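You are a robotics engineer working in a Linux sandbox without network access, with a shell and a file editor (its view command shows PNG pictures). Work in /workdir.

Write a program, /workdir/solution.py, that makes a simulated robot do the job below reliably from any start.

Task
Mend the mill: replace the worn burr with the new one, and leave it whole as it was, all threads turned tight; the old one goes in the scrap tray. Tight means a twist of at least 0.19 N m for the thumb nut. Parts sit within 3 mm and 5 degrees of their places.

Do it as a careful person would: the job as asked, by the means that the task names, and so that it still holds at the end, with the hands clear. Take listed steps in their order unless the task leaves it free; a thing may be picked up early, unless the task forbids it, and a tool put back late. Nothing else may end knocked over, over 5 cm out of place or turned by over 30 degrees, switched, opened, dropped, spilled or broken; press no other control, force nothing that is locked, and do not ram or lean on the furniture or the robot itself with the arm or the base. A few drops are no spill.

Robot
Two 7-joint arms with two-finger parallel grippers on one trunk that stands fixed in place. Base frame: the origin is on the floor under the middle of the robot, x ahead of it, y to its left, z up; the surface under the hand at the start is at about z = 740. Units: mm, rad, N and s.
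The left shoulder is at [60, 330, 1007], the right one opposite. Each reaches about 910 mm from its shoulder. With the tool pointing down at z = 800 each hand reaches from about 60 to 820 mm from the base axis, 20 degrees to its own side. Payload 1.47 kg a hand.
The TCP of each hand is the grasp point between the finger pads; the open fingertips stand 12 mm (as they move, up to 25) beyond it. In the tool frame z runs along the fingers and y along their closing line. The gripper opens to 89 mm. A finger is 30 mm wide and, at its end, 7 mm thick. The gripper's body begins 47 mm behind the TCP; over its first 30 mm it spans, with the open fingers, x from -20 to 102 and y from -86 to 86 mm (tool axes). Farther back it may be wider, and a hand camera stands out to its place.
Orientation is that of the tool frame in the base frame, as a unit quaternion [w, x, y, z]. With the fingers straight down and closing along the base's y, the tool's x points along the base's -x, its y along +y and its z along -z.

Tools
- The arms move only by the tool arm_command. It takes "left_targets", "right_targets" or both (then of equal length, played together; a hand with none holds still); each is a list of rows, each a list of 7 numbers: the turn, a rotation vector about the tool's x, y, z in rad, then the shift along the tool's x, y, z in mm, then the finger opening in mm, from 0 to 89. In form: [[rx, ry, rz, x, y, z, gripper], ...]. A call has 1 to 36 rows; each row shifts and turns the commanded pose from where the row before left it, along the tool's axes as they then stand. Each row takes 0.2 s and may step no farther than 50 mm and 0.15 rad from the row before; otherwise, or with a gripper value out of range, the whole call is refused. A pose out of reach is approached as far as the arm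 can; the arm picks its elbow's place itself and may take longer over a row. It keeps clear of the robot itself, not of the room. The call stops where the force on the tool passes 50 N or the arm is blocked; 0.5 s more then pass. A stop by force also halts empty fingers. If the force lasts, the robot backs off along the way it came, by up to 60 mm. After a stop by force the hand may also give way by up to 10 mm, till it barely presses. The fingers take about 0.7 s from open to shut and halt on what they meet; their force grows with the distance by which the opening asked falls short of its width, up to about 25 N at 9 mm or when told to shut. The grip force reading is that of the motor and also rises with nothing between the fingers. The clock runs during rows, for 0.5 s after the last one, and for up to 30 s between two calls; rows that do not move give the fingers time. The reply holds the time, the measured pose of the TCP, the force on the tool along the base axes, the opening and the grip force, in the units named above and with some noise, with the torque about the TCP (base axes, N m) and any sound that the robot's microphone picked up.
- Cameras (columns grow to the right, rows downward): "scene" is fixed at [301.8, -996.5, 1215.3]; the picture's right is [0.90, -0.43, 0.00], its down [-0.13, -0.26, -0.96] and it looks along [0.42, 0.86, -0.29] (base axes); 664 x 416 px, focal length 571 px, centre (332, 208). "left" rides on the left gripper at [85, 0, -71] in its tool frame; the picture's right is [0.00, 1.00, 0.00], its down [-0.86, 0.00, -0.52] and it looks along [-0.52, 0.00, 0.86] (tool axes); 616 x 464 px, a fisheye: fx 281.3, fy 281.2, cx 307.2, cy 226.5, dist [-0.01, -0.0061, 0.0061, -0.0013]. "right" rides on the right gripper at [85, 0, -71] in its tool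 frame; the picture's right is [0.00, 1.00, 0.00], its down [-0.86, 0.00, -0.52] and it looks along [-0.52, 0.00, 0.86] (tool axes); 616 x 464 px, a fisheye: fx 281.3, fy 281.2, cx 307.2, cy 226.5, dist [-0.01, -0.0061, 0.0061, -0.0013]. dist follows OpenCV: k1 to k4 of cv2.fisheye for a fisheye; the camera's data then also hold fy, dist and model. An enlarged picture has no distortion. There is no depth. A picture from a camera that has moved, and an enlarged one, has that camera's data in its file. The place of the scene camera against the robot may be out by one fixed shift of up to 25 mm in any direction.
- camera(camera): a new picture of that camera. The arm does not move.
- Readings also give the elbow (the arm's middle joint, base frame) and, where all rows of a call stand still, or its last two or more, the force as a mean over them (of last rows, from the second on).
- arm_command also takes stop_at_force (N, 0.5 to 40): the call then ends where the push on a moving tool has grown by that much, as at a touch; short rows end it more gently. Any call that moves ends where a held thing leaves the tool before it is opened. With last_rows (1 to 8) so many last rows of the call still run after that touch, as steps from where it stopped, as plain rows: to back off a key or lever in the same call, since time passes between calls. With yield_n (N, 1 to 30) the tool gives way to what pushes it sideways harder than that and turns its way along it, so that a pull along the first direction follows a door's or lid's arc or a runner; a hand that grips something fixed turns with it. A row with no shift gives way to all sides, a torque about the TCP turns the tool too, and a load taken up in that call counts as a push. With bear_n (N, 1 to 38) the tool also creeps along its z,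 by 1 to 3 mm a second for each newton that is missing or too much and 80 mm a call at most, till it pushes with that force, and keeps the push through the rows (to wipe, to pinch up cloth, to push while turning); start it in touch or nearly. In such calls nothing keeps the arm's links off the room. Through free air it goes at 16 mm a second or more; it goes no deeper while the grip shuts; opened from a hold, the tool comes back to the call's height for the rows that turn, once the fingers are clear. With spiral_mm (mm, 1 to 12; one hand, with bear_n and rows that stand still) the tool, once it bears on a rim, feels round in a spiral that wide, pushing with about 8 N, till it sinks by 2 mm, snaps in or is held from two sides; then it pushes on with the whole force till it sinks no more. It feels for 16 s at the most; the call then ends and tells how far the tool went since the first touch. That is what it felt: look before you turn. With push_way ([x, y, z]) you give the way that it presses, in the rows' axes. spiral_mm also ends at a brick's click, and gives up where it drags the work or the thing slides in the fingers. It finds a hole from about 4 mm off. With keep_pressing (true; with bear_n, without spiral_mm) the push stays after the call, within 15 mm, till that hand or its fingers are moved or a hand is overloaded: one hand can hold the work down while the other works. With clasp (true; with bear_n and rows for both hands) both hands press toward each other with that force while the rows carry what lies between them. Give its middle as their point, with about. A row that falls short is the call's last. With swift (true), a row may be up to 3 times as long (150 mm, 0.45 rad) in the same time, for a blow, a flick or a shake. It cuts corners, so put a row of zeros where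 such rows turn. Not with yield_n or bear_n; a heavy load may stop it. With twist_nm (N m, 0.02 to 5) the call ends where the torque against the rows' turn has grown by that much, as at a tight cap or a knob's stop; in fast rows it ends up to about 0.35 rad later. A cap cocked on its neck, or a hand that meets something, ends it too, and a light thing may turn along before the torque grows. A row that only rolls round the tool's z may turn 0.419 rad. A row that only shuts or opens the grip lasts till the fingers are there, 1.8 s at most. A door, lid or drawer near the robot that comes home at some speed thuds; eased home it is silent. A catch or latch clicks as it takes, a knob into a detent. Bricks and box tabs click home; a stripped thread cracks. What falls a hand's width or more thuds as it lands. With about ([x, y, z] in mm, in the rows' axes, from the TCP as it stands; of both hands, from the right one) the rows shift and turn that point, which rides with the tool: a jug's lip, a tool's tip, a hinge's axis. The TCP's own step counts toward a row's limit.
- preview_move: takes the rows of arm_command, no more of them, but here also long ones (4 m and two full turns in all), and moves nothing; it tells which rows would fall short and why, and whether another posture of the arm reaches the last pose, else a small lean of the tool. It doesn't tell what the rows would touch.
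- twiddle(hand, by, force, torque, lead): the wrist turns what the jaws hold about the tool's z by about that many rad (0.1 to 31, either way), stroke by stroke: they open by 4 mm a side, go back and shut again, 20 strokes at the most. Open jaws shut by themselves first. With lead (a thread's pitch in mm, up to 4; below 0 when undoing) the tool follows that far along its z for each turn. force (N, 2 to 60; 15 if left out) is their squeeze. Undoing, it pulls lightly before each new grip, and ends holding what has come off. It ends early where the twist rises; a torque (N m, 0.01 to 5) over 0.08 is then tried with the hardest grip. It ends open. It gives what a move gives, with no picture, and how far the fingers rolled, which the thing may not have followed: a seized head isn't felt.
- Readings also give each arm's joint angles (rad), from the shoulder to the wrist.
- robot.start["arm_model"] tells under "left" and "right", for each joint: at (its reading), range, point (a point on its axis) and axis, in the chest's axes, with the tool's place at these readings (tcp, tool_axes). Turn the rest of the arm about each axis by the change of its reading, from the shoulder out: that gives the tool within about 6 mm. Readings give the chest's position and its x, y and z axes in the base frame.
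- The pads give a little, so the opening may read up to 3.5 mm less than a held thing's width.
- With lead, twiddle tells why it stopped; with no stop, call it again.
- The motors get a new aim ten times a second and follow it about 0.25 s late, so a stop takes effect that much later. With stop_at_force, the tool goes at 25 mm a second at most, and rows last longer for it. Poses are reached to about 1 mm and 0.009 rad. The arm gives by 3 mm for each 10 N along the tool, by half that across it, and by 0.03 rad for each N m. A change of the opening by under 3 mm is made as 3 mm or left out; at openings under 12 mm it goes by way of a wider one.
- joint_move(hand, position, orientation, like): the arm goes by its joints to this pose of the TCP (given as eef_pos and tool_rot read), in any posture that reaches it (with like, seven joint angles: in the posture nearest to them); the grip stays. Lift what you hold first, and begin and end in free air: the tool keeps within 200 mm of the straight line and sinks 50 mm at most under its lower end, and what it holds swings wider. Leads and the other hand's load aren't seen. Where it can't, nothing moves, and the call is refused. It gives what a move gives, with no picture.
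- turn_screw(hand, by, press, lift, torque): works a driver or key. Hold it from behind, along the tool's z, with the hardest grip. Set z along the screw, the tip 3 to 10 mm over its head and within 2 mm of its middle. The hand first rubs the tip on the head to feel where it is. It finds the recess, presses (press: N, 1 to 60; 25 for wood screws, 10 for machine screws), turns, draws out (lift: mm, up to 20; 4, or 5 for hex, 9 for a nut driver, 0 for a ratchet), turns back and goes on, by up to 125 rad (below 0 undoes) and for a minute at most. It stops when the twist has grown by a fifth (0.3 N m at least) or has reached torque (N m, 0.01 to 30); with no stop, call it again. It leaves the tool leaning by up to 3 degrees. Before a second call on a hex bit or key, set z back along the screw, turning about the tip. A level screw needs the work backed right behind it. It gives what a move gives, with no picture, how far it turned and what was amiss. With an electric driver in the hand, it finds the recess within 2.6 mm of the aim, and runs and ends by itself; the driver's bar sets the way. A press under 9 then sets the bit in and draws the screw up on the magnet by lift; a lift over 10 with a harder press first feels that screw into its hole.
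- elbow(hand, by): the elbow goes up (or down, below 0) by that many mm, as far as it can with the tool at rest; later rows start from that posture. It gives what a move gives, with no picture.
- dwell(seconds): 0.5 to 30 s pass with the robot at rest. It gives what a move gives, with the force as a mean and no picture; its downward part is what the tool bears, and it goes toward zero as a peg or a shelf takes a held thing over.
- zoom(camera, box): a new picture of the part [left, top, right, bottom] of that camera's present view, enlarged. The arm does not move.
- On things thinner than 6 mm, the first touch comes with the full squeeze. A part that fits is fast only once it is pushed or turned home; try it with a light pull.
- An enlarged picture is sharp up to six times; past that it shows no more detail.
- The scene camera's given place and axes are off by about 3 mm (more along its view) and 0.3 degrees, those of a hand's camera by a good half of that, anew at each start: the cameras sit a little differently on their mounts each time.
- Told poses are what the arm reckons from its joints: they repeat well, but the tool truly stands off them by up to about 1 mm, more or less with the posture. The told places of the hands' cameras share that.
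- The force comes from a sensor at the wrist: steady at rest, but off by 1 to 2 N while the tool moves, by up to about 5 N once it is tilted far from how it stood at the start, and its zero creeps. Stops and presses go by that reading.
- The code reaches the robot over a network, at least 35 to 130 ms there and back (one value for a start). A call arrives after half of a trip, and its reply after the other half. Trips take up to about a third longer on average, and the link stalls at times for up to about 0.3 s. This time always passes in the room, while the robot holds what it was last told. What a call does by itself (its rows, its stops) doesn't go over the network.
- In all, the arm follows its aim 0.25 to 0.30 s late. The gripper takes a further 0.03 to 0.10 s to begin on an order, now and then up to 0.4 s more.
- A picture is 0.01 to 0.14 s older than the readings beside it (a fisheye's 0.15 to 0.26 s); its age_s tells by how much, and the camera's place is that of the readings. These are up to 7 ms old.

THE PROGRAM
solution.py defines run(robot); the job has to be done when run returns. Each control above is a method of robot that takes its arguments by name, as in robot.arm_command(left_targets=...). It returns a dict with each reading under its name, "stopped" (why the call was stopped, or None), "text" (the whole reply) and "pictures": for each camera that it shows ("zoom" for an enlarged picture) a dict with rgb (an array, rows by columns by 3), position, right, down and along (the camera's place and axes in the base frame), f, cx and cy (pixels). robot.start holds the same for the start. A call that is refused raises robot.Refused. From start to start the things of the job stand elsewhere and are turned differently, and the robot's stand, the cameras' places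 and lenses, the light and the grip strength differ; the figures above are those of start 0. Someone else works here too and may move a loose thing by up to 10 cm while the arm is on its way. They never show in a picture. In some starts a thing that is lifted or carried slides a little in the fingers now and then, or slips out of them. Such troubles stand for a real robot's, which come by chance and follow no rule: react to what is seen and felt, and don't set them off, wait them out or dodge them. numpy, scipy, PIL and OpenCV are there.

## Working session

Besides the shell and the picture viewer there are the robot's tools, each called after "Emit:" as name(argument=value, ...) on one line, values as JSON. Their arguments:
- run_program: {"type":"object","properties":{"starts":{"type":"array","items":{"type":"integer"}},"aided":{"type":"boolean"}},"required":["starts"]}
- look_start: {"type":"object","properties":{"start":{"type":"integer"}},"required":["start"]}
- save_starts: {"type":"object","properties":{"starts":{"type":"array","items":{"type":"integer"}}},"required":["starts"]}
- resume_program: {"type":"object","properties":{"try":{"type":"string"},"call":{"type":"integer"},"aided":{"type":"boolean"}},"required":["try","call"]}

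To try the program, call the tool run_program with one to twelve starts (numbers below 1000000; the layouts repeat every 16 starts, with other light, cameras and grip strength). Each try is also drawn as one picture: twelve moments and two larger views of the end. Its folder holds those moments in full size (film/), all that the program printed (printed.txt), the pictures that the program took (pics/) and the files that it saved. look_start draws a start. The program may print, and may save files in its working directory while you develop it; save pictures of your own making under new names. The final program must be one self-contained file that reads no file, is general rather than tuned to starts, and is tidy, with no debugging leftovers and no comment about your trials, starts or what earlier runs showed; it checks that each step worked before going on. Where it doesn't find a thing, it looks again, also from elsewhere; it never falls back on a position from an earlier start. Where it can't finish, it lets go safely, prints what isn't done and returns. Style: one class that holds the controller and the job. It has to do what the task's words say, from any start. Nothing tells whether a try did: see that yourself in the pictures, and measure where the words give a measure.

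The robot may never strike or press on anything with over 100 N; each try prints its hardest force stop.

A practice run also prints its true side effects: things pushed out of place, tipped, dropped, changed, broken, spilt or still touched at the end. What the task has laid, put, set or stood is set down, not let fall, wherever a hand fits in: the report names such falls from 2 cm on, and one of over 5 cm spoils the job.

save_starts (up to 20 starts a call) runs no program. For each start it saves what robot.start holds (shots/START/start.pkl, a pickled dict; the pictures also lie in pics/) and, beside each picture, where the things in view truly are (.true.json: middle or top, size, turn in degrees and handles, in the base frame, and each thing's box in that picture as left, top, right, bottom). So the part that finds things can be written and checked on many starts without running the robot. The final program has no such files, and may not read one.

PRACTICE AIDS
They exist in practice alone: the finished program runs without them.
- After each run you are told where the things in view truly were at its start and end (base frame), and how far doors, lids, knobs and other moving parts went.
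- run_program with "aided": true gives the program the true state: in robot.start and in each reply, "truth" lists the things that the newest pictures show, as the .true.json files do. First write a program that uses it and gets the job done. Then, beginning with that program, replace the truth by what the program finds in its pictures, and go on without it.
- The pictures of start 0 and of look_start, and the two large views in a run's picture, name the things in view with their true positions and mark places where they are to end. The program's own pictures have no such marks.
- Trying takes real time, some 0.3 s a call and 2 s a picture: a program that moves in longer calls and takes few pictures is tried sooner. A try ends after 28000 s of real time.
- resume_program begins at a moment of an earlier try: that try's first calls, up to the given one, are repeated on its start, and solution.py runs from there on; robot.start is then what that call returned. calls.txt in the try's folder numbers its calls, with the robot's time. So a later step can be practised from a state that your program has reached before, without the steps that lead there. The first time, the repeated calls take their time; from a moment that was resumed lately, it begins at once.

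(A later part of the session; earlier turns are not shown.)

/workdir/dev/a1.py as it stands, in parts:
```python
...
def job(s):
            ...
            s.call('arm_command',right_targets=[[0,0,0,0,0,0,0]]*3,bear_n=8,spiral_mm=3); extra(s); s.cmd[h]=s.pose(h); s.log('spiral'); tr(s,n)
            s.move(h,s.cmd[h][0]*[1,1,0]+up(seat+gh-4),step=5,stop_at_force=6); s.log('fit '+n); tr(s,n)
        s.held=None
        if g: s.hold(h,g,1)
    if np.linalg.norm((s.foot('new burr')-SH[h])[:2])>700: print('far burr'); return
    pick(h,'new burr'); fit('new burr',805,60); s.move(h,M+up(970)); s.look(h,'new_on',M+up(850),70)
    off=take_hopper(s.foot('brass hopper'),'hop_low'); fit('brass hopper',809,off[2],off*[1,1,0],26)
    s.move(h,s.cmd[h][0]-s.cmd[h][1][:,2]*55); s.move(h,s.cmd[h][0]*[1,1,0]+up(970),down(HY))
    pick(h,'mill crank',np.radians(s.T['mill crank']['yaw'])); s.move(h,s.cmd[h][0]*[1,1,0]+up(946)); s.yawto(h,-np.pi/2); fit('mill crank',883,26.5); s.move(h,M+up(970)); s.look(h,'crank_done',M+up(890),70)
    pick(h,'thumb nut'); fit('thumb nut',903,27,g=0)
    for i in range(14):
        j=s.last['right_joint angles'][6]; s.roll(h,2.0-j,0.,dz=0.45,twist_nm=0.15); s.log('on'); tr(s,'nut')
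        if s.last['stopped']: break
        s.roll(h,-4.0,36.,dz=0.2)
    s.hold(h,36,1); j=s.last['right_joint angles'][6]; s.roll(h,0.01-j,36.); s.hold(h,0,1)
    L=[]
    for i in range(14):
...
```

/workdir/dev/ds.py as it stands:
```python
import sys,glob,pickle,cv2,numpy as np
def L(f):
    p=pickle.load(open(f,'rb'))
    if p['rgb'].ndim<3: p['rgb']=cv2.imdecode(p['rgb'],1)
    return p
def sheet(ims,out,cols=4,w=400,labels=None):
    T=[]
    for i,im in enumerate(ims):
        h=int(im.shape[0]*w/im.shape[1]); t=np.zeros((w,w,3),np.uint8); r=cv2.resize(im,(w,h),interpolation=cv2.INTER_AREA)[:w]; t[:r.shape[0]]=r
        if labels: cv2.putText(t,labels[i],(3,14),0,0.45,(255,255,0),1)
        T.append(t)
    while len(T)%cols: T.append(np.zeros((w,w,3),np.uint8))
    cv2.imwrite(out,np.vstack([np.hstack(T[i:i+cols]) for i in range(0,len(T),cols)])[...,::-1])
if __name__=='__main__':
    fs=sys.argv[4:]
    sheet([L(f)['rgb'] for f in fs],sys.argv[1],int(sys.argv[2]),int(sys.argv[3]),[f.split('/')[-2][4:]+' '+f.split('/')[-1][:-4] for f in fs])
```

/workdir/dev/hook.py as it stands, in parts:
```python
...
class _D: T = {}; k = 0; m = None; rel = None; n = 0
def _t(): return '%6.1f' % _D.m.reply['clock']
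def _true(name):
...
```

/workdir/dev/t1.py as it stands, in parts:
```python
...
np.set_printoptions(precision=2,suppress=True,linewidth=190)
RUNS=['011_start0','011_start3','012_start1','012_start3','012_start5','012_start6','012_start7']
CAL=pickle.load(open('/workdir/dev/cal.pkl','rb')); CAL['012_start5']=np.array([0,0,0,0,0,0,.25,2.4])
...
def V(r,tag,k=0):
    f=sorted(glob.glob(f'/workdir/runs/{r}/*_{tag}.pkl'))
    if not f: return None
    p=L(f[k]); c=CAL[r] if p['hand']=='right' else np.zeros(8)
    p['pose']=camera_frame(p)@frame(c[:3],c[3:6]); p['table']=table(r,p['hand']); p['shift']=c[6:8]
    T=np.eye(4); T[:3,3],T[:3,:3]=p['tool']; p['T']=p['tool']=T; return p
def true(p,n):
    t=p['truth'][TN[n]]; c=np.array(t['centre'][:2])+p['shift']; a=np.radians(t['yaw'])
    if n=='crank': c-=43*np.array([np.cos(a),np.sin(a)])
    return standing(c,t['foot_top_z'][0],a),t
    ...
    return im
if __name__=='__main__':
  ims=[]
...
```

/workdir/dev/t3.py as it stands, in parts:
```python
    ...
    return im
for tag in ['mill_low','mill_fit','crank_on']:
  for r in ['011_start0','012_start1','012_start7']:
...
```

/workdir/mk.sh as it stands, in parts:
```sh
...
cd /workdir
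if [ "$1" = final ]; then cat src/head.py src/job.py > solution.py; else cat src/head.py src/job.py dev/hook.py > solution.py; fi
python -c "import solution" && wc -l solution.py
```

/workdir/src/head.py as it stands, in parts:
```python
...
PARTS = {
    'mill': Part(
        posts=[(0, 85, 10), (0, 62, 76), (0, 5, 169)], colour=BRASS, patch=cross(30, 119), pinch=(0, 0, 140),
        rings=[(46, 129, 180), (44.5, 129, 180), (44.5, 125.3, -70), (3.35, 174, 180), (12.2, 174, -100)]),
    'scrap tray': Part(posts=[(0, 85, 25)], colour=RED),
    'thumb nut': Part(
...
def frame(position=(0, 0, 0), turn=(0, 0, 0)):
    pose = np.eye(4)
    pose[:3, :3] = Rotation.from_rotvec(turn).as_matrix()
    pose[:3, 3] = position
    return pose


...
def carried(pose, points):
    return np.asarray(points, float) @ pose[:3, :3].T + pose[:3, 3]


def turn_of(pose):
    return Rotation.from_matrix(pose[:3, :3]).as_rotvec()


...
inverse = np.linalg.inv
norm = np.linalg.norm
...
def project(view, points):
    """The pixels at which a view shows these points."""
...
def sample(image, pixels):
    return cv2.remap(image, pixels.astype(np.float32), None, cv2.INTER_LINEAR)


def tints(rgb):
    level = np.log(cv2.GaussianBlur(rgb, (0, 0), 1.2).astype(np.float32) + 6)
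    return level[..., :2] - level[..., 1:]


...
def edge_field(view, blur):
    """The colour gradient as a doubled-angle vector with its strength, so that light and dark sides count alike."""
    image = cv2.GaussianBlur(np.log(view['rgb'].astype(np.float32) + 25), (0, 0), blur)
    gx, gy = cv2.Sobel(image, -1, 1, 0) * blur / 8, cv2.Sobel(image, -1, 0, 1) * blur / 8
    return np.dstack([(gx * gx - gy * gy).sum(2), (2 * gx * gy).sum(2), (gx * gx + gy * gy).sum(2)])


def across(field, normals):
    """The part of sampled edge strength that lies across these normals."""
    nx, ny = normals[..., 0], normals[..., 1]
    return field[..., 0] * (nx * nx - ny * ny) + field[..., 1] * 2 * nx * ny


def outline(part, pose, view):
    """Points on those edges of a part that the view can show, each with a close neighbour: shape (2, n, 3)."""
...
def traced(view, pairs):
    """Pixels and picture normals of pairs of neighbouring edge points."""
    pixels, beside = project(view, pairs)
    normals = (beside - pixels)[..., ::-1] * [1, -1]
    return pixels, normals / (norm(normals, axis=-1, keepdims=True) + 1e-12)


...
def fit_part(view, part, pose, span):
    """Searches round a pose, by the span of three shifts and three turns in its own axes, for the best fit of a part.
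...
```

Emit:
run_program(starts=[1,8,9], aided=true)

```text
start 1: the program ran to its end; ended at 125 s after 97 calls; force stops 0; side effects: none; picture: runs/013_start1/film.png
truly, at the start (base frame, mm): new burr middle [709.0, -311.0, 763.0], turned 55.0 degrees; brass hopper middle [630.0, -110.0, 839.0], turned -90.0 degrees; mill crank middle [630.0, -153.0, 902.0], turned -90.0 degrees; thumb nut middle [630.0, -110.0, 905.0], turned -90.0 degrees; worn burr middle [630.0, -110.0, 828.0], turned -90.0 degrees; scrap top [536.0, 254.0, 744.0], turned -85.0 degrees; scrap tray middle [536.0, 254.0, 752.0], turned -85.0 degrees
truly, at the end (base frame, mm): new burr middle [709.0, -311.0, 763.0], turned 55.0 degrees; brass hopper middle [630.0, -110.0, 839.0], turned -90.0 degrees; mill crank middle [630.0, -153.0, 902.0], turned -90.0 degrees; thumb nut middle [630.0, -110.0, 905.0], turned -90.0 degrees; worn burr middle [630.0, -110.0, 828.0], turned -90.0 degrees; scrap top [536.0, 254.0, 744.0], turned -85.0 degrees; scrap tray middle [536.0, 254.0, 752.0], turned -85.0 degrees
35.3  -25.4 -157. ] yaw -90.0 tilt 0
  72.4    14 find thumb nut span 130 score 0.05 at [580.  -98.9 740. ] d [130.  -48.9   0. ] [0.  0.  1.9] err [ -50.    11.1 -157. ] yaw -90.0 tilt 0
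  77.0    15 find thumb nut span 130 score -0.15 at [ 937.2 -176.9  740. ] d [  87.2 -126.9    0. ] [  0.   0. -10.] err [ 307.2  -66.9 -157. ] yaw -90.0 tilt 0
  81.7    16 find thumb nut span 130 score 0.17 at [ 579.9 -122.   740. ] d [129.9 128.    0. ] [ 0.   0.  17.2] err [ -50.1  -12.  -157. ] yaw -90.0 tilt 0
  86.5    17 find thumb nut span 130 score 0.35 at [ 908.5 -329.3  740. ] d [ 58.5 -79.3   0. ] [ 0.   0.  11.6] err [ 278.5 -219.3 -157. ] yaw -90.0 tilt 0
  91.9    18 find thumb nut span 130 score -0.13 at [605.7 261.8 740. ] d [-44.3 111.8   0. ] [0.  0.  4.1] err [ -24.3  371.8 -157. ] yaw -90.0 tilt 0
  95.8    19 find thumb nut span 130 score -0.16 at [501.2 197.4 740. ] d [51.2 47.4  0. ] [ 0.   0.  17.2] err [-128.8  307.4 -157. ] yaw -90.0 tilt 0
 102.5    20 find thumb nut span 130 score -0.16 at [ 697.5 -322.   740. ] d [ 47.5 128.    0. ] [ 0.  0. 17.] err [  67.5 -212.  -157. ] yaw -90.0 tilt 0
 108.3    21 find thumb nut span 130 score -0.31 at [824.3  66.7 740. ] d [-25.7 -83.3   0. ] [0.  0.  0.5] err [ 194.3  176.7 -157. ] yaw -90.0 tilt 0
 114.1    22 find thumb nut span 130 score -0.31 at [ 565.9 -407.1  740. ] d [115.9  42.9   0. ] [  0.    0.  -16.8] err [ -64.1 -297.1 -157. ] yaw -90.0 tilt 0
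 119.0    23 find thumb nut span 130 score 0.46 at [ 897.4 -538.7  740. ] d [ 47.4 -88.7   0. ] [  0.    0.  -14.8] err [ 267.4 -428.7 -157. ] yaw -90.0 tilt 0
 119.0    24 find thumb nut span 8 score 0.32 at [ 897.9 -539.2  740. ] d [ 0.7 -0.3  0. ] [  0.    0.  -17.2] err [ 267.9 -429.2 -157. ] yaw -90.0 tilt 0
Stopped: the thumb nut is nowhere to be seen. Not done: take off the thumb nut, take off the crank, take off the hopper, take off the worn burr, put the worn burr in the scrap tray, fit the new burr, fit the hopper, fit the crank, fit the thumb nut.
 122.3 TEXT right hand out of reach, approached as far as the arm can: row 7 (row 7: the arm is stretched; short by 4.0 mm and 0.0 rad)
 124.9 END calls 54 {'new burr': ([709.0, -311.0, 763.0], 55.0, 0), 'brass hopper': ([630.0, -110.0, 839.0], -90.0, 0), 'mill crank': ([630.0, -153.0, 902.0], -90.0, 0), 'thumb nut': ([630.0, -110.0, 905.0], -90.0, 0), 'worn burr': ([630.0, -110.0, 828.0], -90.0, 0), 'scrap tray': ([536.0, 254.0, 752.0], -85.0, 0), 'leaflet': ([911.0, -393.0, 873.0], -77.0, 0)}

start 8: the program ran to its end; ended at 109 s after 98 calls; force stops 0; side effects: none; picture: runs/013_start8/film.png
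truly, at the start (base frame, mm): new burr middle [591.0, -83.0, 763.0], turned 66.0 degrees; brass hopper middle [630.0, 40.0, 839.0], turned -90.0 degrees; mill crank middle [630.0, -3.0, 902.0], turned -90.0 degrees; thumb nut middle [630.0, 40.0, 905.0], turned -90.0 degrees; worn burr middle [630.0, 40.0, 828.0], turned -90.0 degrees; scrap top [431.0, 402.0, 744.0], turned -85.0 degrees
truly, at the end (base frame, mm): new burr middle [591.0, -83.0, 763.0], turned 66.0 degrees; brass hopper middle [630.0, 40.0, 839.0], turned -90.0 degrees; mill crank middle [630.0, -3.0, 902.0], turned -90.0 degrees; thumb nut middle [630.0, 40.0, 905.0], turned -90.0 degrees; worn burr middle [630.0, 40.0, 828.0], turned -90.0 degrees; scrap top [431.0, 402.0, 744.0], turned -85.0 degrees; scrap tray middle [431.0, 402.0, 752.0], turned -85.0 degrees; leaflet middle [856.0, -214.0, 873.0], turned -76.0 degrees
-51.   -13.3 -157. ] yaw -90.0 tilt 0
  70.3    15 find thumb nut span 130 score 0.10 at [580.  42. 740.] d [ 130. -108.    0.] [ 0.   0.  17.2] err [ -50.    2. -157.] yaw -90.0 tilt 0
  74.3    16 find thumb nut span 130 score 0.34 at [ 842.6 -139.6  740. ] d [ -7.4 -89.6   0. ] [  0.    0.  -17.2] err [ 212.6 -179.6 -157. ] yaw -90.0 tilt 0
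  77.5    17 find thumb nut span 130 score -0.24 at [720.   20.9 740. ] d [-130.  -129.1    0. ] [ 0.   0.  -3.6] err [  90.   -19.1 -157. ] yaw -90.0 tilt 0
  81.9    18 find thumb nut span 130 score 0.11 at [ 776.5 -191.9  740. ] d [126.5  58.1   0. ] [ 0.   0.  -6.4] err [ 146.5 -231.9 -157. ] yaw -90.0 tilt 0
  85.6    19 find thumb nut span 130 score -0.31 at [ 383.3 -236.9  740. ] d [-66.7  13.1   0. ] [ 0.   0.  15.4] err [-246.7 -276.9 -157. ] yaw -90.0 tilt 0
  90.1    20 find thumb nut span 130 score 0.38 at [ 834.9 -355.8  740. ] d [ -15.1 -105.8    0. ] [ 0.   0.  12.7] err [ 204.9 -395.8 -157. ] yaw -90.0 tilt 0
  90.1    21 find thumb nut span 8 score 0.28 at [ 834.9 -355.9  740. ] d [-0.  -0.2  0. ] [  0.    0.  -15.7] err [ 204.9 -395.9 -157. ] yaw -90.0 tilt 0
  94.5    22 find thumb nut span 130 score -0.22 at [ 775.6 -357.   740. ] d [125.6  93.    0. ] [  0.    0.  -17.2] err [ 145.6 -397.  -157. ] yaw -90.0 tilt 0
  98.2    23 find thumb nut span 130 score -0.31 at [ 540.4 -446.3  740. ] d [90.4  3.7  0. ] [  0.    0.  -10.8] err [ -89.6 -486.3 -157. ] yaw -90.0 tilt 0
 102.7    24 find thumb nut span 130 score 0.45 at [ 835.7 -334.7  740. ] d [-14.3 115.3   0. ] [0.  0.  0.8] err [ 205.7 -374.7 -157. ] yaw -90.0 tilt 0
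 102.7    25 find thumb nut span 8 score 0.36 at [ 835.7 -334.5  740. ] d [0.  0.2 0. ] [  0.    0.  -17.2] err [ 205.7 -374.5 -157. ] yaw -90.0 tilt 0
Stopped: the thumb nut is nowhere to be seen. Not done: take off the thumb nut, take off the crank, take off the hopper, take off the worn burr, put the worn burr in the scrap tray, fit the new burr, fit the hopper, fit the crank, fit the thumb nut.
 106.7 TEXT right hand out of reach, approached as far as the arm can: row 8 (row 8: the arm is stretched; short by 6.0 mm and 0.0 rad)
 108.6 END calls 54 {'new burr': ([591.0, -83.0, 763.0], 66.0, 0), 'brass hopper': ([630.0, 40.0, 839.0], -90.0, 0), 'mill crank': ([630.0, -3.0, 902.0], -90.0, 0), 'thumb nut': ([630.0, 40.0, 905.0], -90.0, 0), 'worn burr': ([630.0, 40.0, 828.0], -90.0, 0), 'scrap tray': ([431.0, 402.0, 752.0], -85.0, 0), 'leaflet': ([856.0, -214.0, 873.0], -76.0, 0)}

start 9: the program ran to its end; ended at 134 s after 111 calls; force stops 0; side effects: none; picture: runs/013_start9/film.png
truly, at the start (base frame, mm): new burr middle [821.0, -169.0, 763.0], turned -142.0 degrees; brass hopper middle [680.0, -160.0, 839.0], turned -90.0 degrees; mill crank middle [680.0, -203.0, 902.0], turned -90.0 degrees; thumb nut middle [680.0, -160.0, 905.0], turned -90.0 degrees; worn burr middle [680.0, -160.0, 828.0], turned -90.0 degrees; scrap top [522.0, 212.0, 744.0], turned -84.0 degrees; scrap tray middle [522.0, 212.0, 752.0], turned -84.0 degrees
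truly, at the end (base frame, mm): new burr middle [821.0, -169.0, 763.0], turned -142.0 degrees; brass hopper middle [680.0, -160.0, 839.0], turned -90.0 degrees; mill crank middle [680.0, -203.0, 902.0], turned -90.0 degrees; thumb nut middle [680.0, -160.0, 905.0], turned -90.0 degrees; worn burr middle [680.0, -160.0, 828.0], turned -90.0 degrees; scrap top [522.0, 212.0, 744.0], turned -84.0 degrees; scrap tray middle [522.0, 212.0, 752.0], turned -84.0 degrees; leaflet middle [889.0, -519.0, 873.0], turned -79.0 degrees
75.1    18 find thumb nut span 130 score 0.29 at [ 640.9 -148.1  740. ] d [ -9.1 -98.1   0. ] [ 0.   0.  13.4] err [ -39.1   11.9 -157. ] yaw -90.0 tilt 0
  78.6    19 find thumb nut span 130 score 0.18 at [ 727.6 -151.1  740. ] d [-122.4   98.9    0. ] [ 0.   0.  10.7] err [  47.6    8.9 -157. ] yaw -90.0 tilt 0
  82.5    20 find thumb nut span 130 score 0.23 at [ 720.2 -180.   740. ] d [-129.8 -130.     0. ] [  0.    0.  -11.1] err [  40.2  -20.  -157. ] yaw -90.0 tilt 0
  87.0    21 find thumb nut span 130 score -0.31 at [ 391.4 -271.   740. ] d [-58.6 -21.    0. ] [0.  0.  2.3] err [-288.6 -111.  -157. ] yaw -90.0 tilt 0
  91.2    22 find thumb nut span 130 score -0.31 at [ 473.9 -154.6  740. ] d [  23.9 -104.6    0. ] [  0.    0.  -12.4] err [-206.1    5.4 -157. ] yaw -90.0 tilt 0
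  96.8    23 find thumb nut span 130 score -0.08 at [ 766.5 -355.5  740. ] d [116.5  94.5   0. ] [0.  0.  1.2] err [  86.5 -195.5 -157. ] yaw -90.0 tilt 0
 102.7    24 find thumb nut span 130 score -0.14 at [589.9 227.1 740. ] d [-60.1  77.1   0. ] [0.  0.  3.3] err [ -90.1  387.1 -157. ] yaw -90.0 tilt 0
 108.6    25 find thumb nut span 130 score 0.36 at [ 875.1 -531.1  740. ] d [ 25.1 -81.1   0. ] [ 0.   0.  -2.8] err [ 195.1 -371.1 -157. ] yaw -90.0 tilt 0
 108.6    26 find thumb nut span 8 score 0.32 at [ 874.2 -531.3  740. ] d [-1.  -0.3  0. ] [  0.   0. -15.] err [ 194.2 -371.3 -157. ] yaw -90.0 tilt 0
 114.2    27 find thumb nut span 130 score -0.29 at [876.6  21.2 740. ] d [  26.6 -128.8    0. ] [ 0.   0.  -9.4] err [ 196.6  181.2 -157. ] yaw -90.0 tilt 0
 120.2    28 find thumb nut span 130 score -0.30 at [ 385.4 -486.3  740. ] d [-64.6 -36.3   0. ] [ 0.   0.  13.7] err [-294.6 -326.3 -157. ] yaw -90.0 tilt 0
 126.4    29 find thumb nut span 130 score -0.10 at [560.3 271.2 740. ] d [110.3 121.2   0. ] [ 0.   0.  -8.8] err [-119.7  431.2 -157. ] yaw -90.0 tilt 0
Stopped: the thumb nut is nowhere to be seen. Not done: take off the thumb nut, take off the crank, take off the hopper, take off the worn burr, put the worn burr in the scrap tray, fit the new burr, fit the hopper, fit the crank, fit the thumb nut.
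 134.3 END calls 60 {'new burr': ([821.0, -169.0, 763.0], -142.0, 0), 'brass hopper': ([680.0, -160.0, 839.0], -90.0, 0), 'mill crank': ([680.0, -203.0, 902.0], -90.0, 0), 'thumb nut': ([680.0, -160.0, 905.0], -90.0, 0), 'worn burr': ([680.0, -160.0, 828.0], -90.0, 0), 'scrap tray': ([522.0, 212.0, 752.0], -84.0, 0), 'leaflet': ([889.0, -519.0, 873.0], -79.0, 0)}
```

```bash
cd /workdir && python - <<'E'
s=open('dev/hook.py').read()
s=s.replace("def _t():","""import builtins as _b
_f = open('log.txt', 'w')
def print(*a):
    _b.print(*a, file=_f, flush=True)
    if not str(a[0]).strip()[:1].isdigit() or (len(a) > 1 and a[1] in ('MOVED',)): _b.print(*[str(x)[:200] for x in a])
def _t():""")
open('dev/hook.py','w').write(s)
E
head -17 runs/013_start1/printed.txt | cut -c1-200; for s in 8 9; do head -20 runs/013_start$s/printed.txt | grep -v measure| cut -c1-170; done; python dev/ds.py pics/s1.png 3 500 $(ls runs/013_start{1,8,9}/*_find_thumbnut.pkl | awk -F/ '!s[$2]++')
```

```text
   9.8    tray (array([536.9, 253. , 744. ]), ' err [ 0.9 -1.   0. ] yaw -85.0 tilt None')
  14.7    01 find mill span 130 score 0.89 at [ 628.8 -108.9  740. ] d [ 28.8 -58.9   0. ] [0. 0. 0.]
  14.7    02 find mill span 8 score 0.83 at [ 628.8 -108.8  740. ] d [0.1 0.1 0. ] [0. 0. 0.]
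  18.6    03 measure_mill mill span 8 score 0.86 at [ 629.  -107.9  739.5] d [ 0.1  0.8 -0.5] [0. 0. 0.]
  22.1    04 measure_mill mill span 8 score 0.73 at [ 628.2 -110.1  739.9] d [-0.6 -1.3 -0.1] [0. 0. 0.]
  26.9    05 measure_mill mill span 8 score 0.72 at [ 631.4 -108.   739.8] d [ 2.6  0.8 -0.2] [0. 0. 0.]
  31.8    06 measure_mill mill span 8 score 0.80 at [ 632.5 -111.6  740. ] d [ 3.6 -2.8  0. ] [0. 0. 0.]
  34.7    07 measure_mill mill span 8 score 0.87 at [ 632.7 -112.1  739.8] d [ 3.8 -3.4 -0.2] [0. 0. 0.]
  34.7 CAL [1.6 0.6 0.7] [-4.9  1.1  0.6] mill 630.55 -110.29
  41.2    08 find new burr span 130 score 0.71 at [ 709.  -311.7  740. ] d [ 78.4 -51.4   0. ] [0. 0. 0.] err [-0.  -0.7  0. ] yaw 55.0 tilt 0
  41.2    09 find new burr span 8 score 0.69 at [ 709.2 -312.3  740. ] d [ 0.3 -0.6  0. ] [0. 0. 0.] err [ 0.2 -1.3  0. ] yaw 55.0 tilt 0
  41.2 PLAN thumb nut heading -90 tilt 0
  50.0    10 find thumb nut span 1 score 0.10 at [ 630.4 -111.3  902.6] d [ 1.  -0.1  5.6] [ 0.   0.  16.5] err [ 0.4 -1.3  5.6] yaw -90.0 tilt 0
Trying again: the thumb nut is not where it was.
  59.9    11 find thumb nut span 130 score 0.29 at [ 625.5 -160.8  740. ] d [50.5 -5.1  0. ] [0.  0.  4.8] err [  -4.5  -50.8 -157. ] yaw -90.0 tilt 0
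  63.0    12 find thumb nut span 130 score 0.25 at [ 626.5 -124.   740. ] d [-23.5 -74.    0. ] [0. 0. 6.] err [  -3.5  -14.  -157. ] yaw -90.0 tilt 0
  67.4    13 find thumb nut span 130 score 0.22 at [ 594.7 -135.4  740. ] d [-55.3 114.6   0. ] [ 0.   0.  -5.7] err [ -35.3  -25.4 -157. ] yaw -90.0 tilt 0
   9.7    tray (array([437.5, 402.5, 744. ]), ' err [6.5 0.5 0. ] yaw -85.0 tilt None')
  14.2    01 find mill span 130 score 0.85 at [629.7  40.7 740. ] d [29.7 90.7  0. ] [0. 0. 0.]
  14.2    02 find mill span 8 score 0.88 at [629.7  41.1 740. ] d [-0.   0.4  0. ] [0. 0. 0.]
  33.4 CAL [-0.2 -0.   1.5] [ 1.6 -1.4  3.9] mill 628.98 40.03
  39.6    08 find new burr span 130 score 0.84 at [590.1 -82.1 740. ] d [-38.8  27.9   0. ] [0. 0. 0.] err [-0.9  0.9  0. ] yaw 66.0 tilt 0
  39.6    09 find new burr span 8 score 0.81 at [590.5 -82.2 740. ] d [ 0.4 -0.1  0. ] [0. 0. 0.] err [-0.5  0.8  0. ] yaw 66.0 tilt 0
  39.6 PLAN thumb nut heading -90 tilt 0
  47.5    10 find thumb nut span 1 score 0.18 at [630.   39.  902.1] d [1.  1.  5.1] [ 0.  0. 16.] err [-0.  -1.   5.1] yaw -90.0 tilt 0
Trying again: the thumb nut is not where it was.
  49.9 TEXT right hand out of reach, approached as far as the arm can: row 7 (row 7: the arm is stretched; short by 4.0 mm and 0.0 rad)
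  55.7    11 find thumb nut span 130 score 0.29 at [651.5   5.7 740. ] d [34.3 22.6  0. ] [  0.    0.  -14.3] err [  21.5  -34.3 -157. ] yaw -90.0 tilt 0
  58.8    12 find thumb nut span 130 score 0.28 at [585.6 -90.6 740. ] d [-64.4 -40.6   0. ] [  0.   0. -15.] err [ -44.4 -130.6 -157. ] yaw -90.0 tilt 0
  61.9    13 find thumb nut span 130 score 0.33 at [589.1  56.7 740. ] d [-60.9 -93.3   0. ] [  0.    0.  -15.7] err [ -40.9   16.7 -157. ] yaw -90.0 tilt 0
  66.0    14 find thumb nut span 130 score 0.18 at [579.   26.7 740. ] d [129.   76.7   0. ] [  0.    0.  -17.2] err [ -51.   -13.3 -157. ] yaw -90.0 tilt 0
  70.3    15 find thumb nut span 130 score 0.10 at [580.  42. 740.] d [ 130. -108.    0.] [ 0.   0.  17.2] err [ -50.    2. -157.] yaw -90.0 tilt 0
   9.8    tray (array([524.3, 212.4, 744. ]), ' err [2.3 0.4 0. ] yaw -84.0 tilt None')
  14.7    01 find mill span 130 score 0.78 at [ 680.3 -163.5  740. ] d [  80.3 -113.5    0. ] [0. 0. 0.]
  14.7    02 find mill span 8 score 0.65 at [ 681.1 -164.8  740. ] d [ 0.8 -1.2  0. ] [0. 0. 0.]
  34.0 CAL [ 1.5 -2.2  2.1] [1.5 1.1 0.1] mill 681.26 -160.41
  40.5    08 find new burr span 130 score 0.40 at [ 638.  -210.4  740. ] d [-43.2 100.1   0. ] [0. 0. 0.] err [-183.   -41.4    0. ] yaw -142.0 tilt 0
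  40.5    09 find new burr span 8 score 0.31 at [ 638.1 -210.6  740. ] d [ 0.1 -0.2  0. ] [0. 0. 0.] err [-182.9  -41.6    0. ] yaw -142.0 tilt 0
  43.5    10 find new burr span 130 score 0.40 at [ 634.8 -204.   740. ] d [-15.2  46.    0. ] [0. 0. 0.] err [-186.2  -35.     0. ] yaw -142.0 tilt 0
  43.5    11 find new burr span 8 score 0.36 at [ 635.1 -204.3  740. ] d [ 0.3 -0.2  0. ] [0. 0. 0.] err [-185.9  -35.3    0. ] yaw -142.0 tilt 0
  47.5    12 find new burr span 130 score 0.30 at [ 758.2 -356.2  740. ] d [108.2  93.8   0. ] [0. 0. 0.] err [ -62.8 -187.2    0. ] yaw -142.0 tilt 0
  50.7    13 find new burr span 130 score 0.75 at [ 821.6 -168.1  740. ] d [-28.4  81.9   0. ] [0. 0. 0.] err [0.6 0.9 0. ] yaw -142.0 tilt 0
  50.7    14 find new burr span 8 score 0.70 at [ 822.1 -168.3  740. ] d [ 0.5 -0.2  0. ] [0. 0. 0.] err [1.1 0.7 0. ] yaw -142.0 tilt 0
  50.7 PLAN thumb nut heading -90 tilt 0
  59.1    15 find thumb nut span 1 score 0.17 at [ 680.8 -161.4  900.9] d [ 1.  -0.4  3.9] [ 0.   0.  -0.1] err [ 0.8 -1.4  3.9] yaw -90.0 tilt 0
Trying again: the thumb nut is not where it was.
  68.7    16 find thumb nut span 130 score 0.25 at [ 676.5 -212.6  740. ] d [52.2 -4.8  0. ] [0.  0.  2.3] err [  -3.5  -52.6 -157. ] yaw -90.0 tilt 0
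```

View /workdir/pics/s1.png

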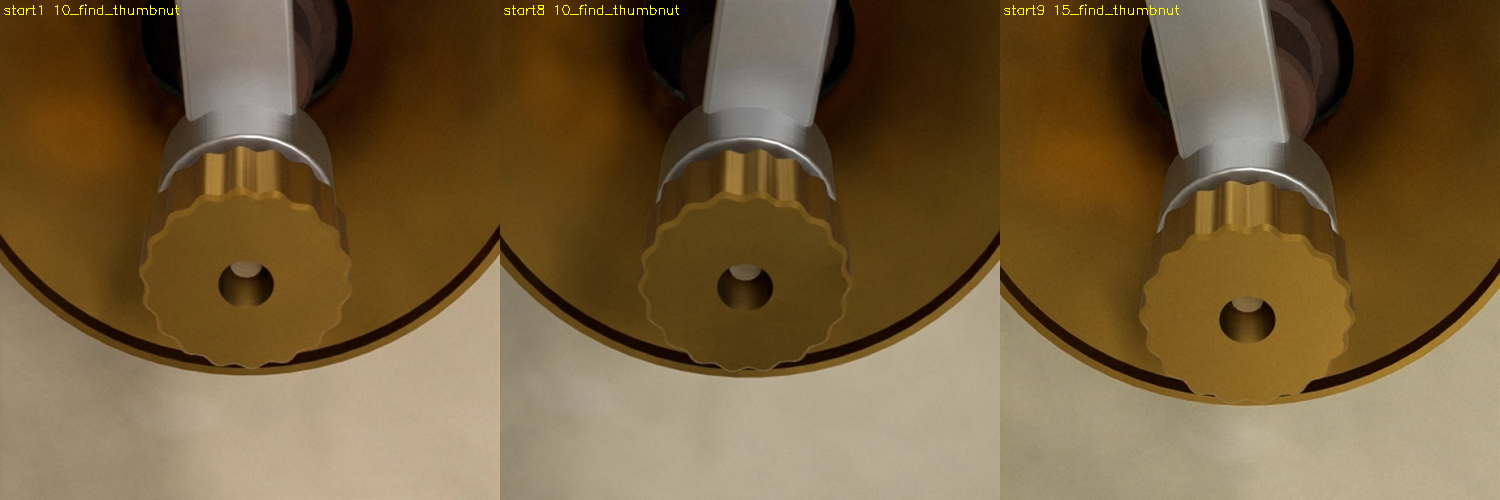

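```bash
cd /workdir && cat > dev/t7.py <<'E'
from t1 import *
def parts(v,part,pose):
    pairs=outline(part,pose,v); px,n=traced(v,carried(pose,pairs)); scale=v['f']/norm(carried(pose,part.pinch)-v['pose'][:3,3]); o=[]
    for b in(.2,.4):
        f=sample(edge_field(v,max(.9,b*scale)),px[None])[0]; o.append((across(f,n)/(f[:,2]+.025**2)).mean())
    t=sample(tints(v['rgb'])-v['table'],project(v,carried(pose,part.patch))[None])[0].mean(0)
    return np.array(o),t
if __name__=='__main__':
  for s in (1,8,9):
    v=L(sorted(glob.glob(f'/workdir/runs/013_start{s}/*_find_thumbnut.pkl'))[0]); part=PARTS['thumb nut']
    print(s,max((parts(v,part,v['guess']@frame(turn=(0,0,a))) for a in np.arange(-.18,.18,.02)),key=lambda r:r[0][0]))
  for tag,n in [('crank_on','crank'),('crank_done','crank'),('hop_on','hopper'),('worn_on','worn burr'),('new_on','new burr'),('done','thumb nut'),('cal','thumb nut')]:
    for r in RUNS:
        v=V(r,tag,-2 if tag=='cal' else -1)
        if v is None or r=='012_start5': continue
        T,t=true(v,n); part=PARTS[n]
        p,e=fit_part(v,part,T,(8,8,0,0,0,0) if n=='hopper' else (1,1,8,0,.1*(n=='crank'),part.spin)); d=inverse(T)@p
        print(tag,r,'%.2f'%e,d[:3,3],np.degrees(turn_of(d)),parts(v,part,p))
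E
cd dev && python t7.py
```

```text
1 (array([0.66, 0.59]), array([0.23, 0.8 ], dtype=float32))
8 (array([0.68, 0.61]), array([0.23, 0.84], dtype=float32))
9 (array([0.69, 0.72]), array([0.22, 0.8 ], dtype=float32))
crank_on 011_start0 0.82 [-1.27 -0.11  7.01] [0.   3.85 0.41] (array([0.83, 0.79]), array([0.34, 0.22], dtype=float32))
crank_on 011_start3 0.82 [-1.31 -0.17  7.06] [0.   3.49 0.68] (array([0.83, 0.8 ]), array([0.34, 0.24], dtype=float32))
crank_on 012_start1 0.82 [-1.46 -0.26  7.78] [0.   3.32 0.37] (array([0.85, 0.79]), array([0.33, 0.24], dtype=float32))
crank_on 012_start3 0.84 [-1.45  0.04  7.2 ] [0.   3.57 0.51] (array([0.86, 0.82]), array([0.35, 0.26], dtype=float32))
crank_on 012_start6 0.82 [-1.53 -0.3   7.74] [0.   3.77 0.32] (array([0.84, 0.79]), array([0.34, 0.29], dtype=float32))
crank_on 012_start7 0.80 [-1.55 -0.55  7.15] [0.   4.   0.04] (array([0.82, 0.78]), array([0.34, 0.24], dtype=float32))
crank_done 011_start0 0.81 [-0.93 -0.17  6.88] [0.   3.88 0.37] (array([0.84, 0.79]), array([0.34, 0.23], dtype=float32))
crank_done 012_start1 0.85 [-0.86 -0.15  5.2 ] [ 0.    3.81 -0.2 ] (array([0.86, 0.83]), array([0.34, 0.23], dtype=float32))
crank_done 012_start3 0.87 [-1.07 -0.02  6.13] [0.   4.25 0.4 ] (array([0.89, 0.85]), array([0.34, 0.27], dtype=float32))
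crank_done 012_start7 0.84 [-1.47 -0.23  6.89] [0.   3.35 0.11] (array([0.86, 0.81]), array([0.34, 0.24], dtype=float32))
hop_on 011_start0 0.87 [-0.44 -0.03  0.  ] [0. 0. 0.] (array([0.86, 0.88]), array([0.28, 0.94], dtype=float32))
hop_on 011_start3 0.88 [ 0.09 -0.44  0.  ] [0. 0. 0.] (array([0.88, 0.88]), array([0.28, 0.98], dtype=float32))
hop_on 012_start1 0.85 [0.32 0.03 0.  ] [0. 0. 0.] (array([0.85, 0.86]), array([0.32, 1.03], dtype=float32))
hop_on 012_start3 0.87 [ 0.22 -0.34  0.  ] [0. 0. 0.] (array([0.86, 0.87]), array([0.33, 1.01], dtype=float32))
hop_on 012_start6 0.85 [ 0.07 -0.01  0.  ] [0. 0. 0.] (array([0.84, 0.86]), array([0.33, 1.09], dtype=float32))
hop_on 012_start7 0.85 [0.07 0.09 0.  ] [0. 0. 0.] (array([0.84, 0.86]), array([0.31, 0.97], dtype=float32))
worn_on 011_start0 0.51 [ 0.18 -0.95  2.84] [0. 0. 0.] (array([0.53, 0.49]), array([0.26, 0.12], dtype=float32))
worn_on 011_start3 0.59 [ 0.23 -0.89  2.08] [0. 0. 0.] (array([0.59, 0.58]), array([0.24, 0.12], dtype=float32))
worn_on 012_start1 0.55 [-0.39 -0.05  2.06] [0. 0. 0.] (array([0.56, 0.54]), array([0.26, 0.12], dtype=float32))
worn_on 012_start3 0.52 [-0.63 -0.11  2.89] [0. 0. 0.] (array([0.54, 0.51]), array([0.27, 0.13], dtype=float32))
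worn_on 012_start6 0.54 [-1.   -0.17  2.45] [0. 0. 0.] (array([0.56, 0.51]), array([0.27, 0.15], dtype=float32))
worn_on 012_start7 0.57 [-0.7   0.05  2.51] [0. 0. 0.] (array([0.58, 0.56]), array([0.27, 0.14], dtype=float32))
new_on 011_start0 0.57 [ 0.25 -0.84  0.47] [ 0.  0. -0.] (array([0.59, 0.57]), array([-0.05, -0.1 ], dtype=float32))
new_on 012_start1 0.63 [-0.05 -0.53 -0.22] [ 0.  0. -0.] (array([0.63, 0.64]), array([-0.06, -0.11], dtype=float32))
new_on 012_start3 0.64 [ 0.09 -0.14  0.37] [0. 0. 0.] (array([0.63, 0.66]), array([-0.06, -0.12], dtype=float32))
new_on 012_start7 0.66 [ 0.43 -0.05 -0.39] [ 0.  0. -0.] (array([0.66, 0.65]), array([-0.06, -0.12], dtype=float32))
done 011_start0 0.77 [ 0.12 -0.04  0.31] [ 0.    0.   -0.17] (array([0.79, 0.75]), array([0.22, 0.86], dtype=float32))
done 012_start1 0.70 [ 0.54 -0.22  1.01] [0.   0.   0.44] (array([0.69, 0.71]), array([0.22, 0.81], dtype=float32))
done 012_start3 0.66 [ 0.67 -0.16  1.41] [ 0.    0.   -0.08] (array([0.64, 0.69]), array([0.22, 0.83], dtype=float32))
done 012_start7 0.66 [ 0.63 -0.33  1.15] [ 0.    0.   -1.41] (array([0.64, 0.67]), array([0.22, 0.82], dtype=float32))
cal 011_start0 0.82 [ 0.04 -0.14  0.06] [ 0.    0.   -0.15] (array([0.82, 0.8 ]), array([0.17, 0.69], dtype=float32))
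cal 011_start3 0.87 [-0.07  0.13 -0.1 ] [ 0.    0.   -0.11] (array([0.88, 0.86]), array([0.13, 0.69], dtype=float32))
cal 012_start1 0.82 [0.02 0.06 0.2 ] [ 0.    0.   -0.17] (array([0.83, 0.82]), array([0.18, 0.71], dtype=float32))
cal 012_start3 0.82 [-0.1   0.01  0.09] [0.  0.  0.4] (array([0.82, 0.82]), array([0.2 , 0.71], dtype=float32))
cal 012_start6 0.72 [ 0.42 -0.06  0.64] [ 0.    0.   -0.12] (array([0.71, 0.72]), array([0.2 , 0.76], dtype=float32))
cal 012_start7 0.83 [0.15 0.04 0.3 ] [ 0.   0.  -0.3] (array([0.84, 0.83]), array([0.18, 0.7 ], dtype=float32))
```

```bash
cd /workdir/dev && cat > t8.py <<'E'
from t7 import *
for s in (1,8,9):
    v=L(sorted(glob.glob(f'/workdir/runs/013_start{s}/*_find_thumbnut.pkl'))[0]); part=PARTS['thumb nut']
    p,e=fit_part(v,part,v['guess'],v['span']); d=inverse(v['guess'])@p; print(v['span'],e,d[:3,3],np.degrees(turn_of(d)),v['score'],parts(v,part,v['found']),parts(v,part,p))
    print([ (int(a*57.3),parts(v,part,v['guess']@frame(turn=(0,0,a)))[0][0].round(2)) for a in np.arange(-.18,.18,.04)])
E
python t8.py
```

```text
(1, 1, 8, 0, 0.0, 0.3) 0.10293787901490903 [ 0.35 -0.19  4.48] [ 0.    0.   -1.65] 0.10044138465000035 (array([0.08, 0.14]), array([0.22, 0.81], dtype=float32)) (array([0.07, 0.13]), array([0.22, 0.81], dtype=float32))
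[(-10, np.float64(0.24)), (-8, np.float64(0.28)), (-5, np.float64(0.4)), (-3, np.float64(0.54)), (-1, np.float64(0.65)), (1, np.float64(0.65)), (3, np.float64(0.56)), (5, np.float64(0.4)), (8, np.float64(0.26))]
(1, 1, 8, 0, 0.0, 0.3) 0.172176744182442 [0.84 1.   5.05] [ 0.    0.   15.31] 0.17842150925189942 (array([0.14, 0.2 ]), array([0.22, 0.86], dtype=float32)) (array([0.12, 0.19]), array([0.22, 0.86], dtype=float32))
[(-10, np.float64(0.28)), (-8, np.float64(0.33)), (-5, np.float64(0.4)), (-3, np.float64(0.55)), (-1, np.float64(0.68)), (1, np.float64(0.66)), (3, np.float64(0.56)), (5, np.float64(0.39)), (8, np.float64(0.29))]
(1, 1, 8, 0, 0.0, 0.3) 0.6749419378207827 [ 0.55 -0.15  1.35] [0.   0.   0.03] 0.1737915095308309 (array([0.09, 0.27]), array([0.22, 0.8 ], dtype=float32)) (array([0.68, 0.67]), array([0.22, 0.81], dtype=float32))
[(-10, np.float64(0.22)), (-8, np.float64(0.27)), (-5, np.float64(0.39)), (-3, np.float64(0.54)), (-1, np.float64(0.67)), (1, np.float64(0.67)), (3, np.float64(0.54)), (5, np.float64(0.37)), (8, np.float64(0.25))]
```

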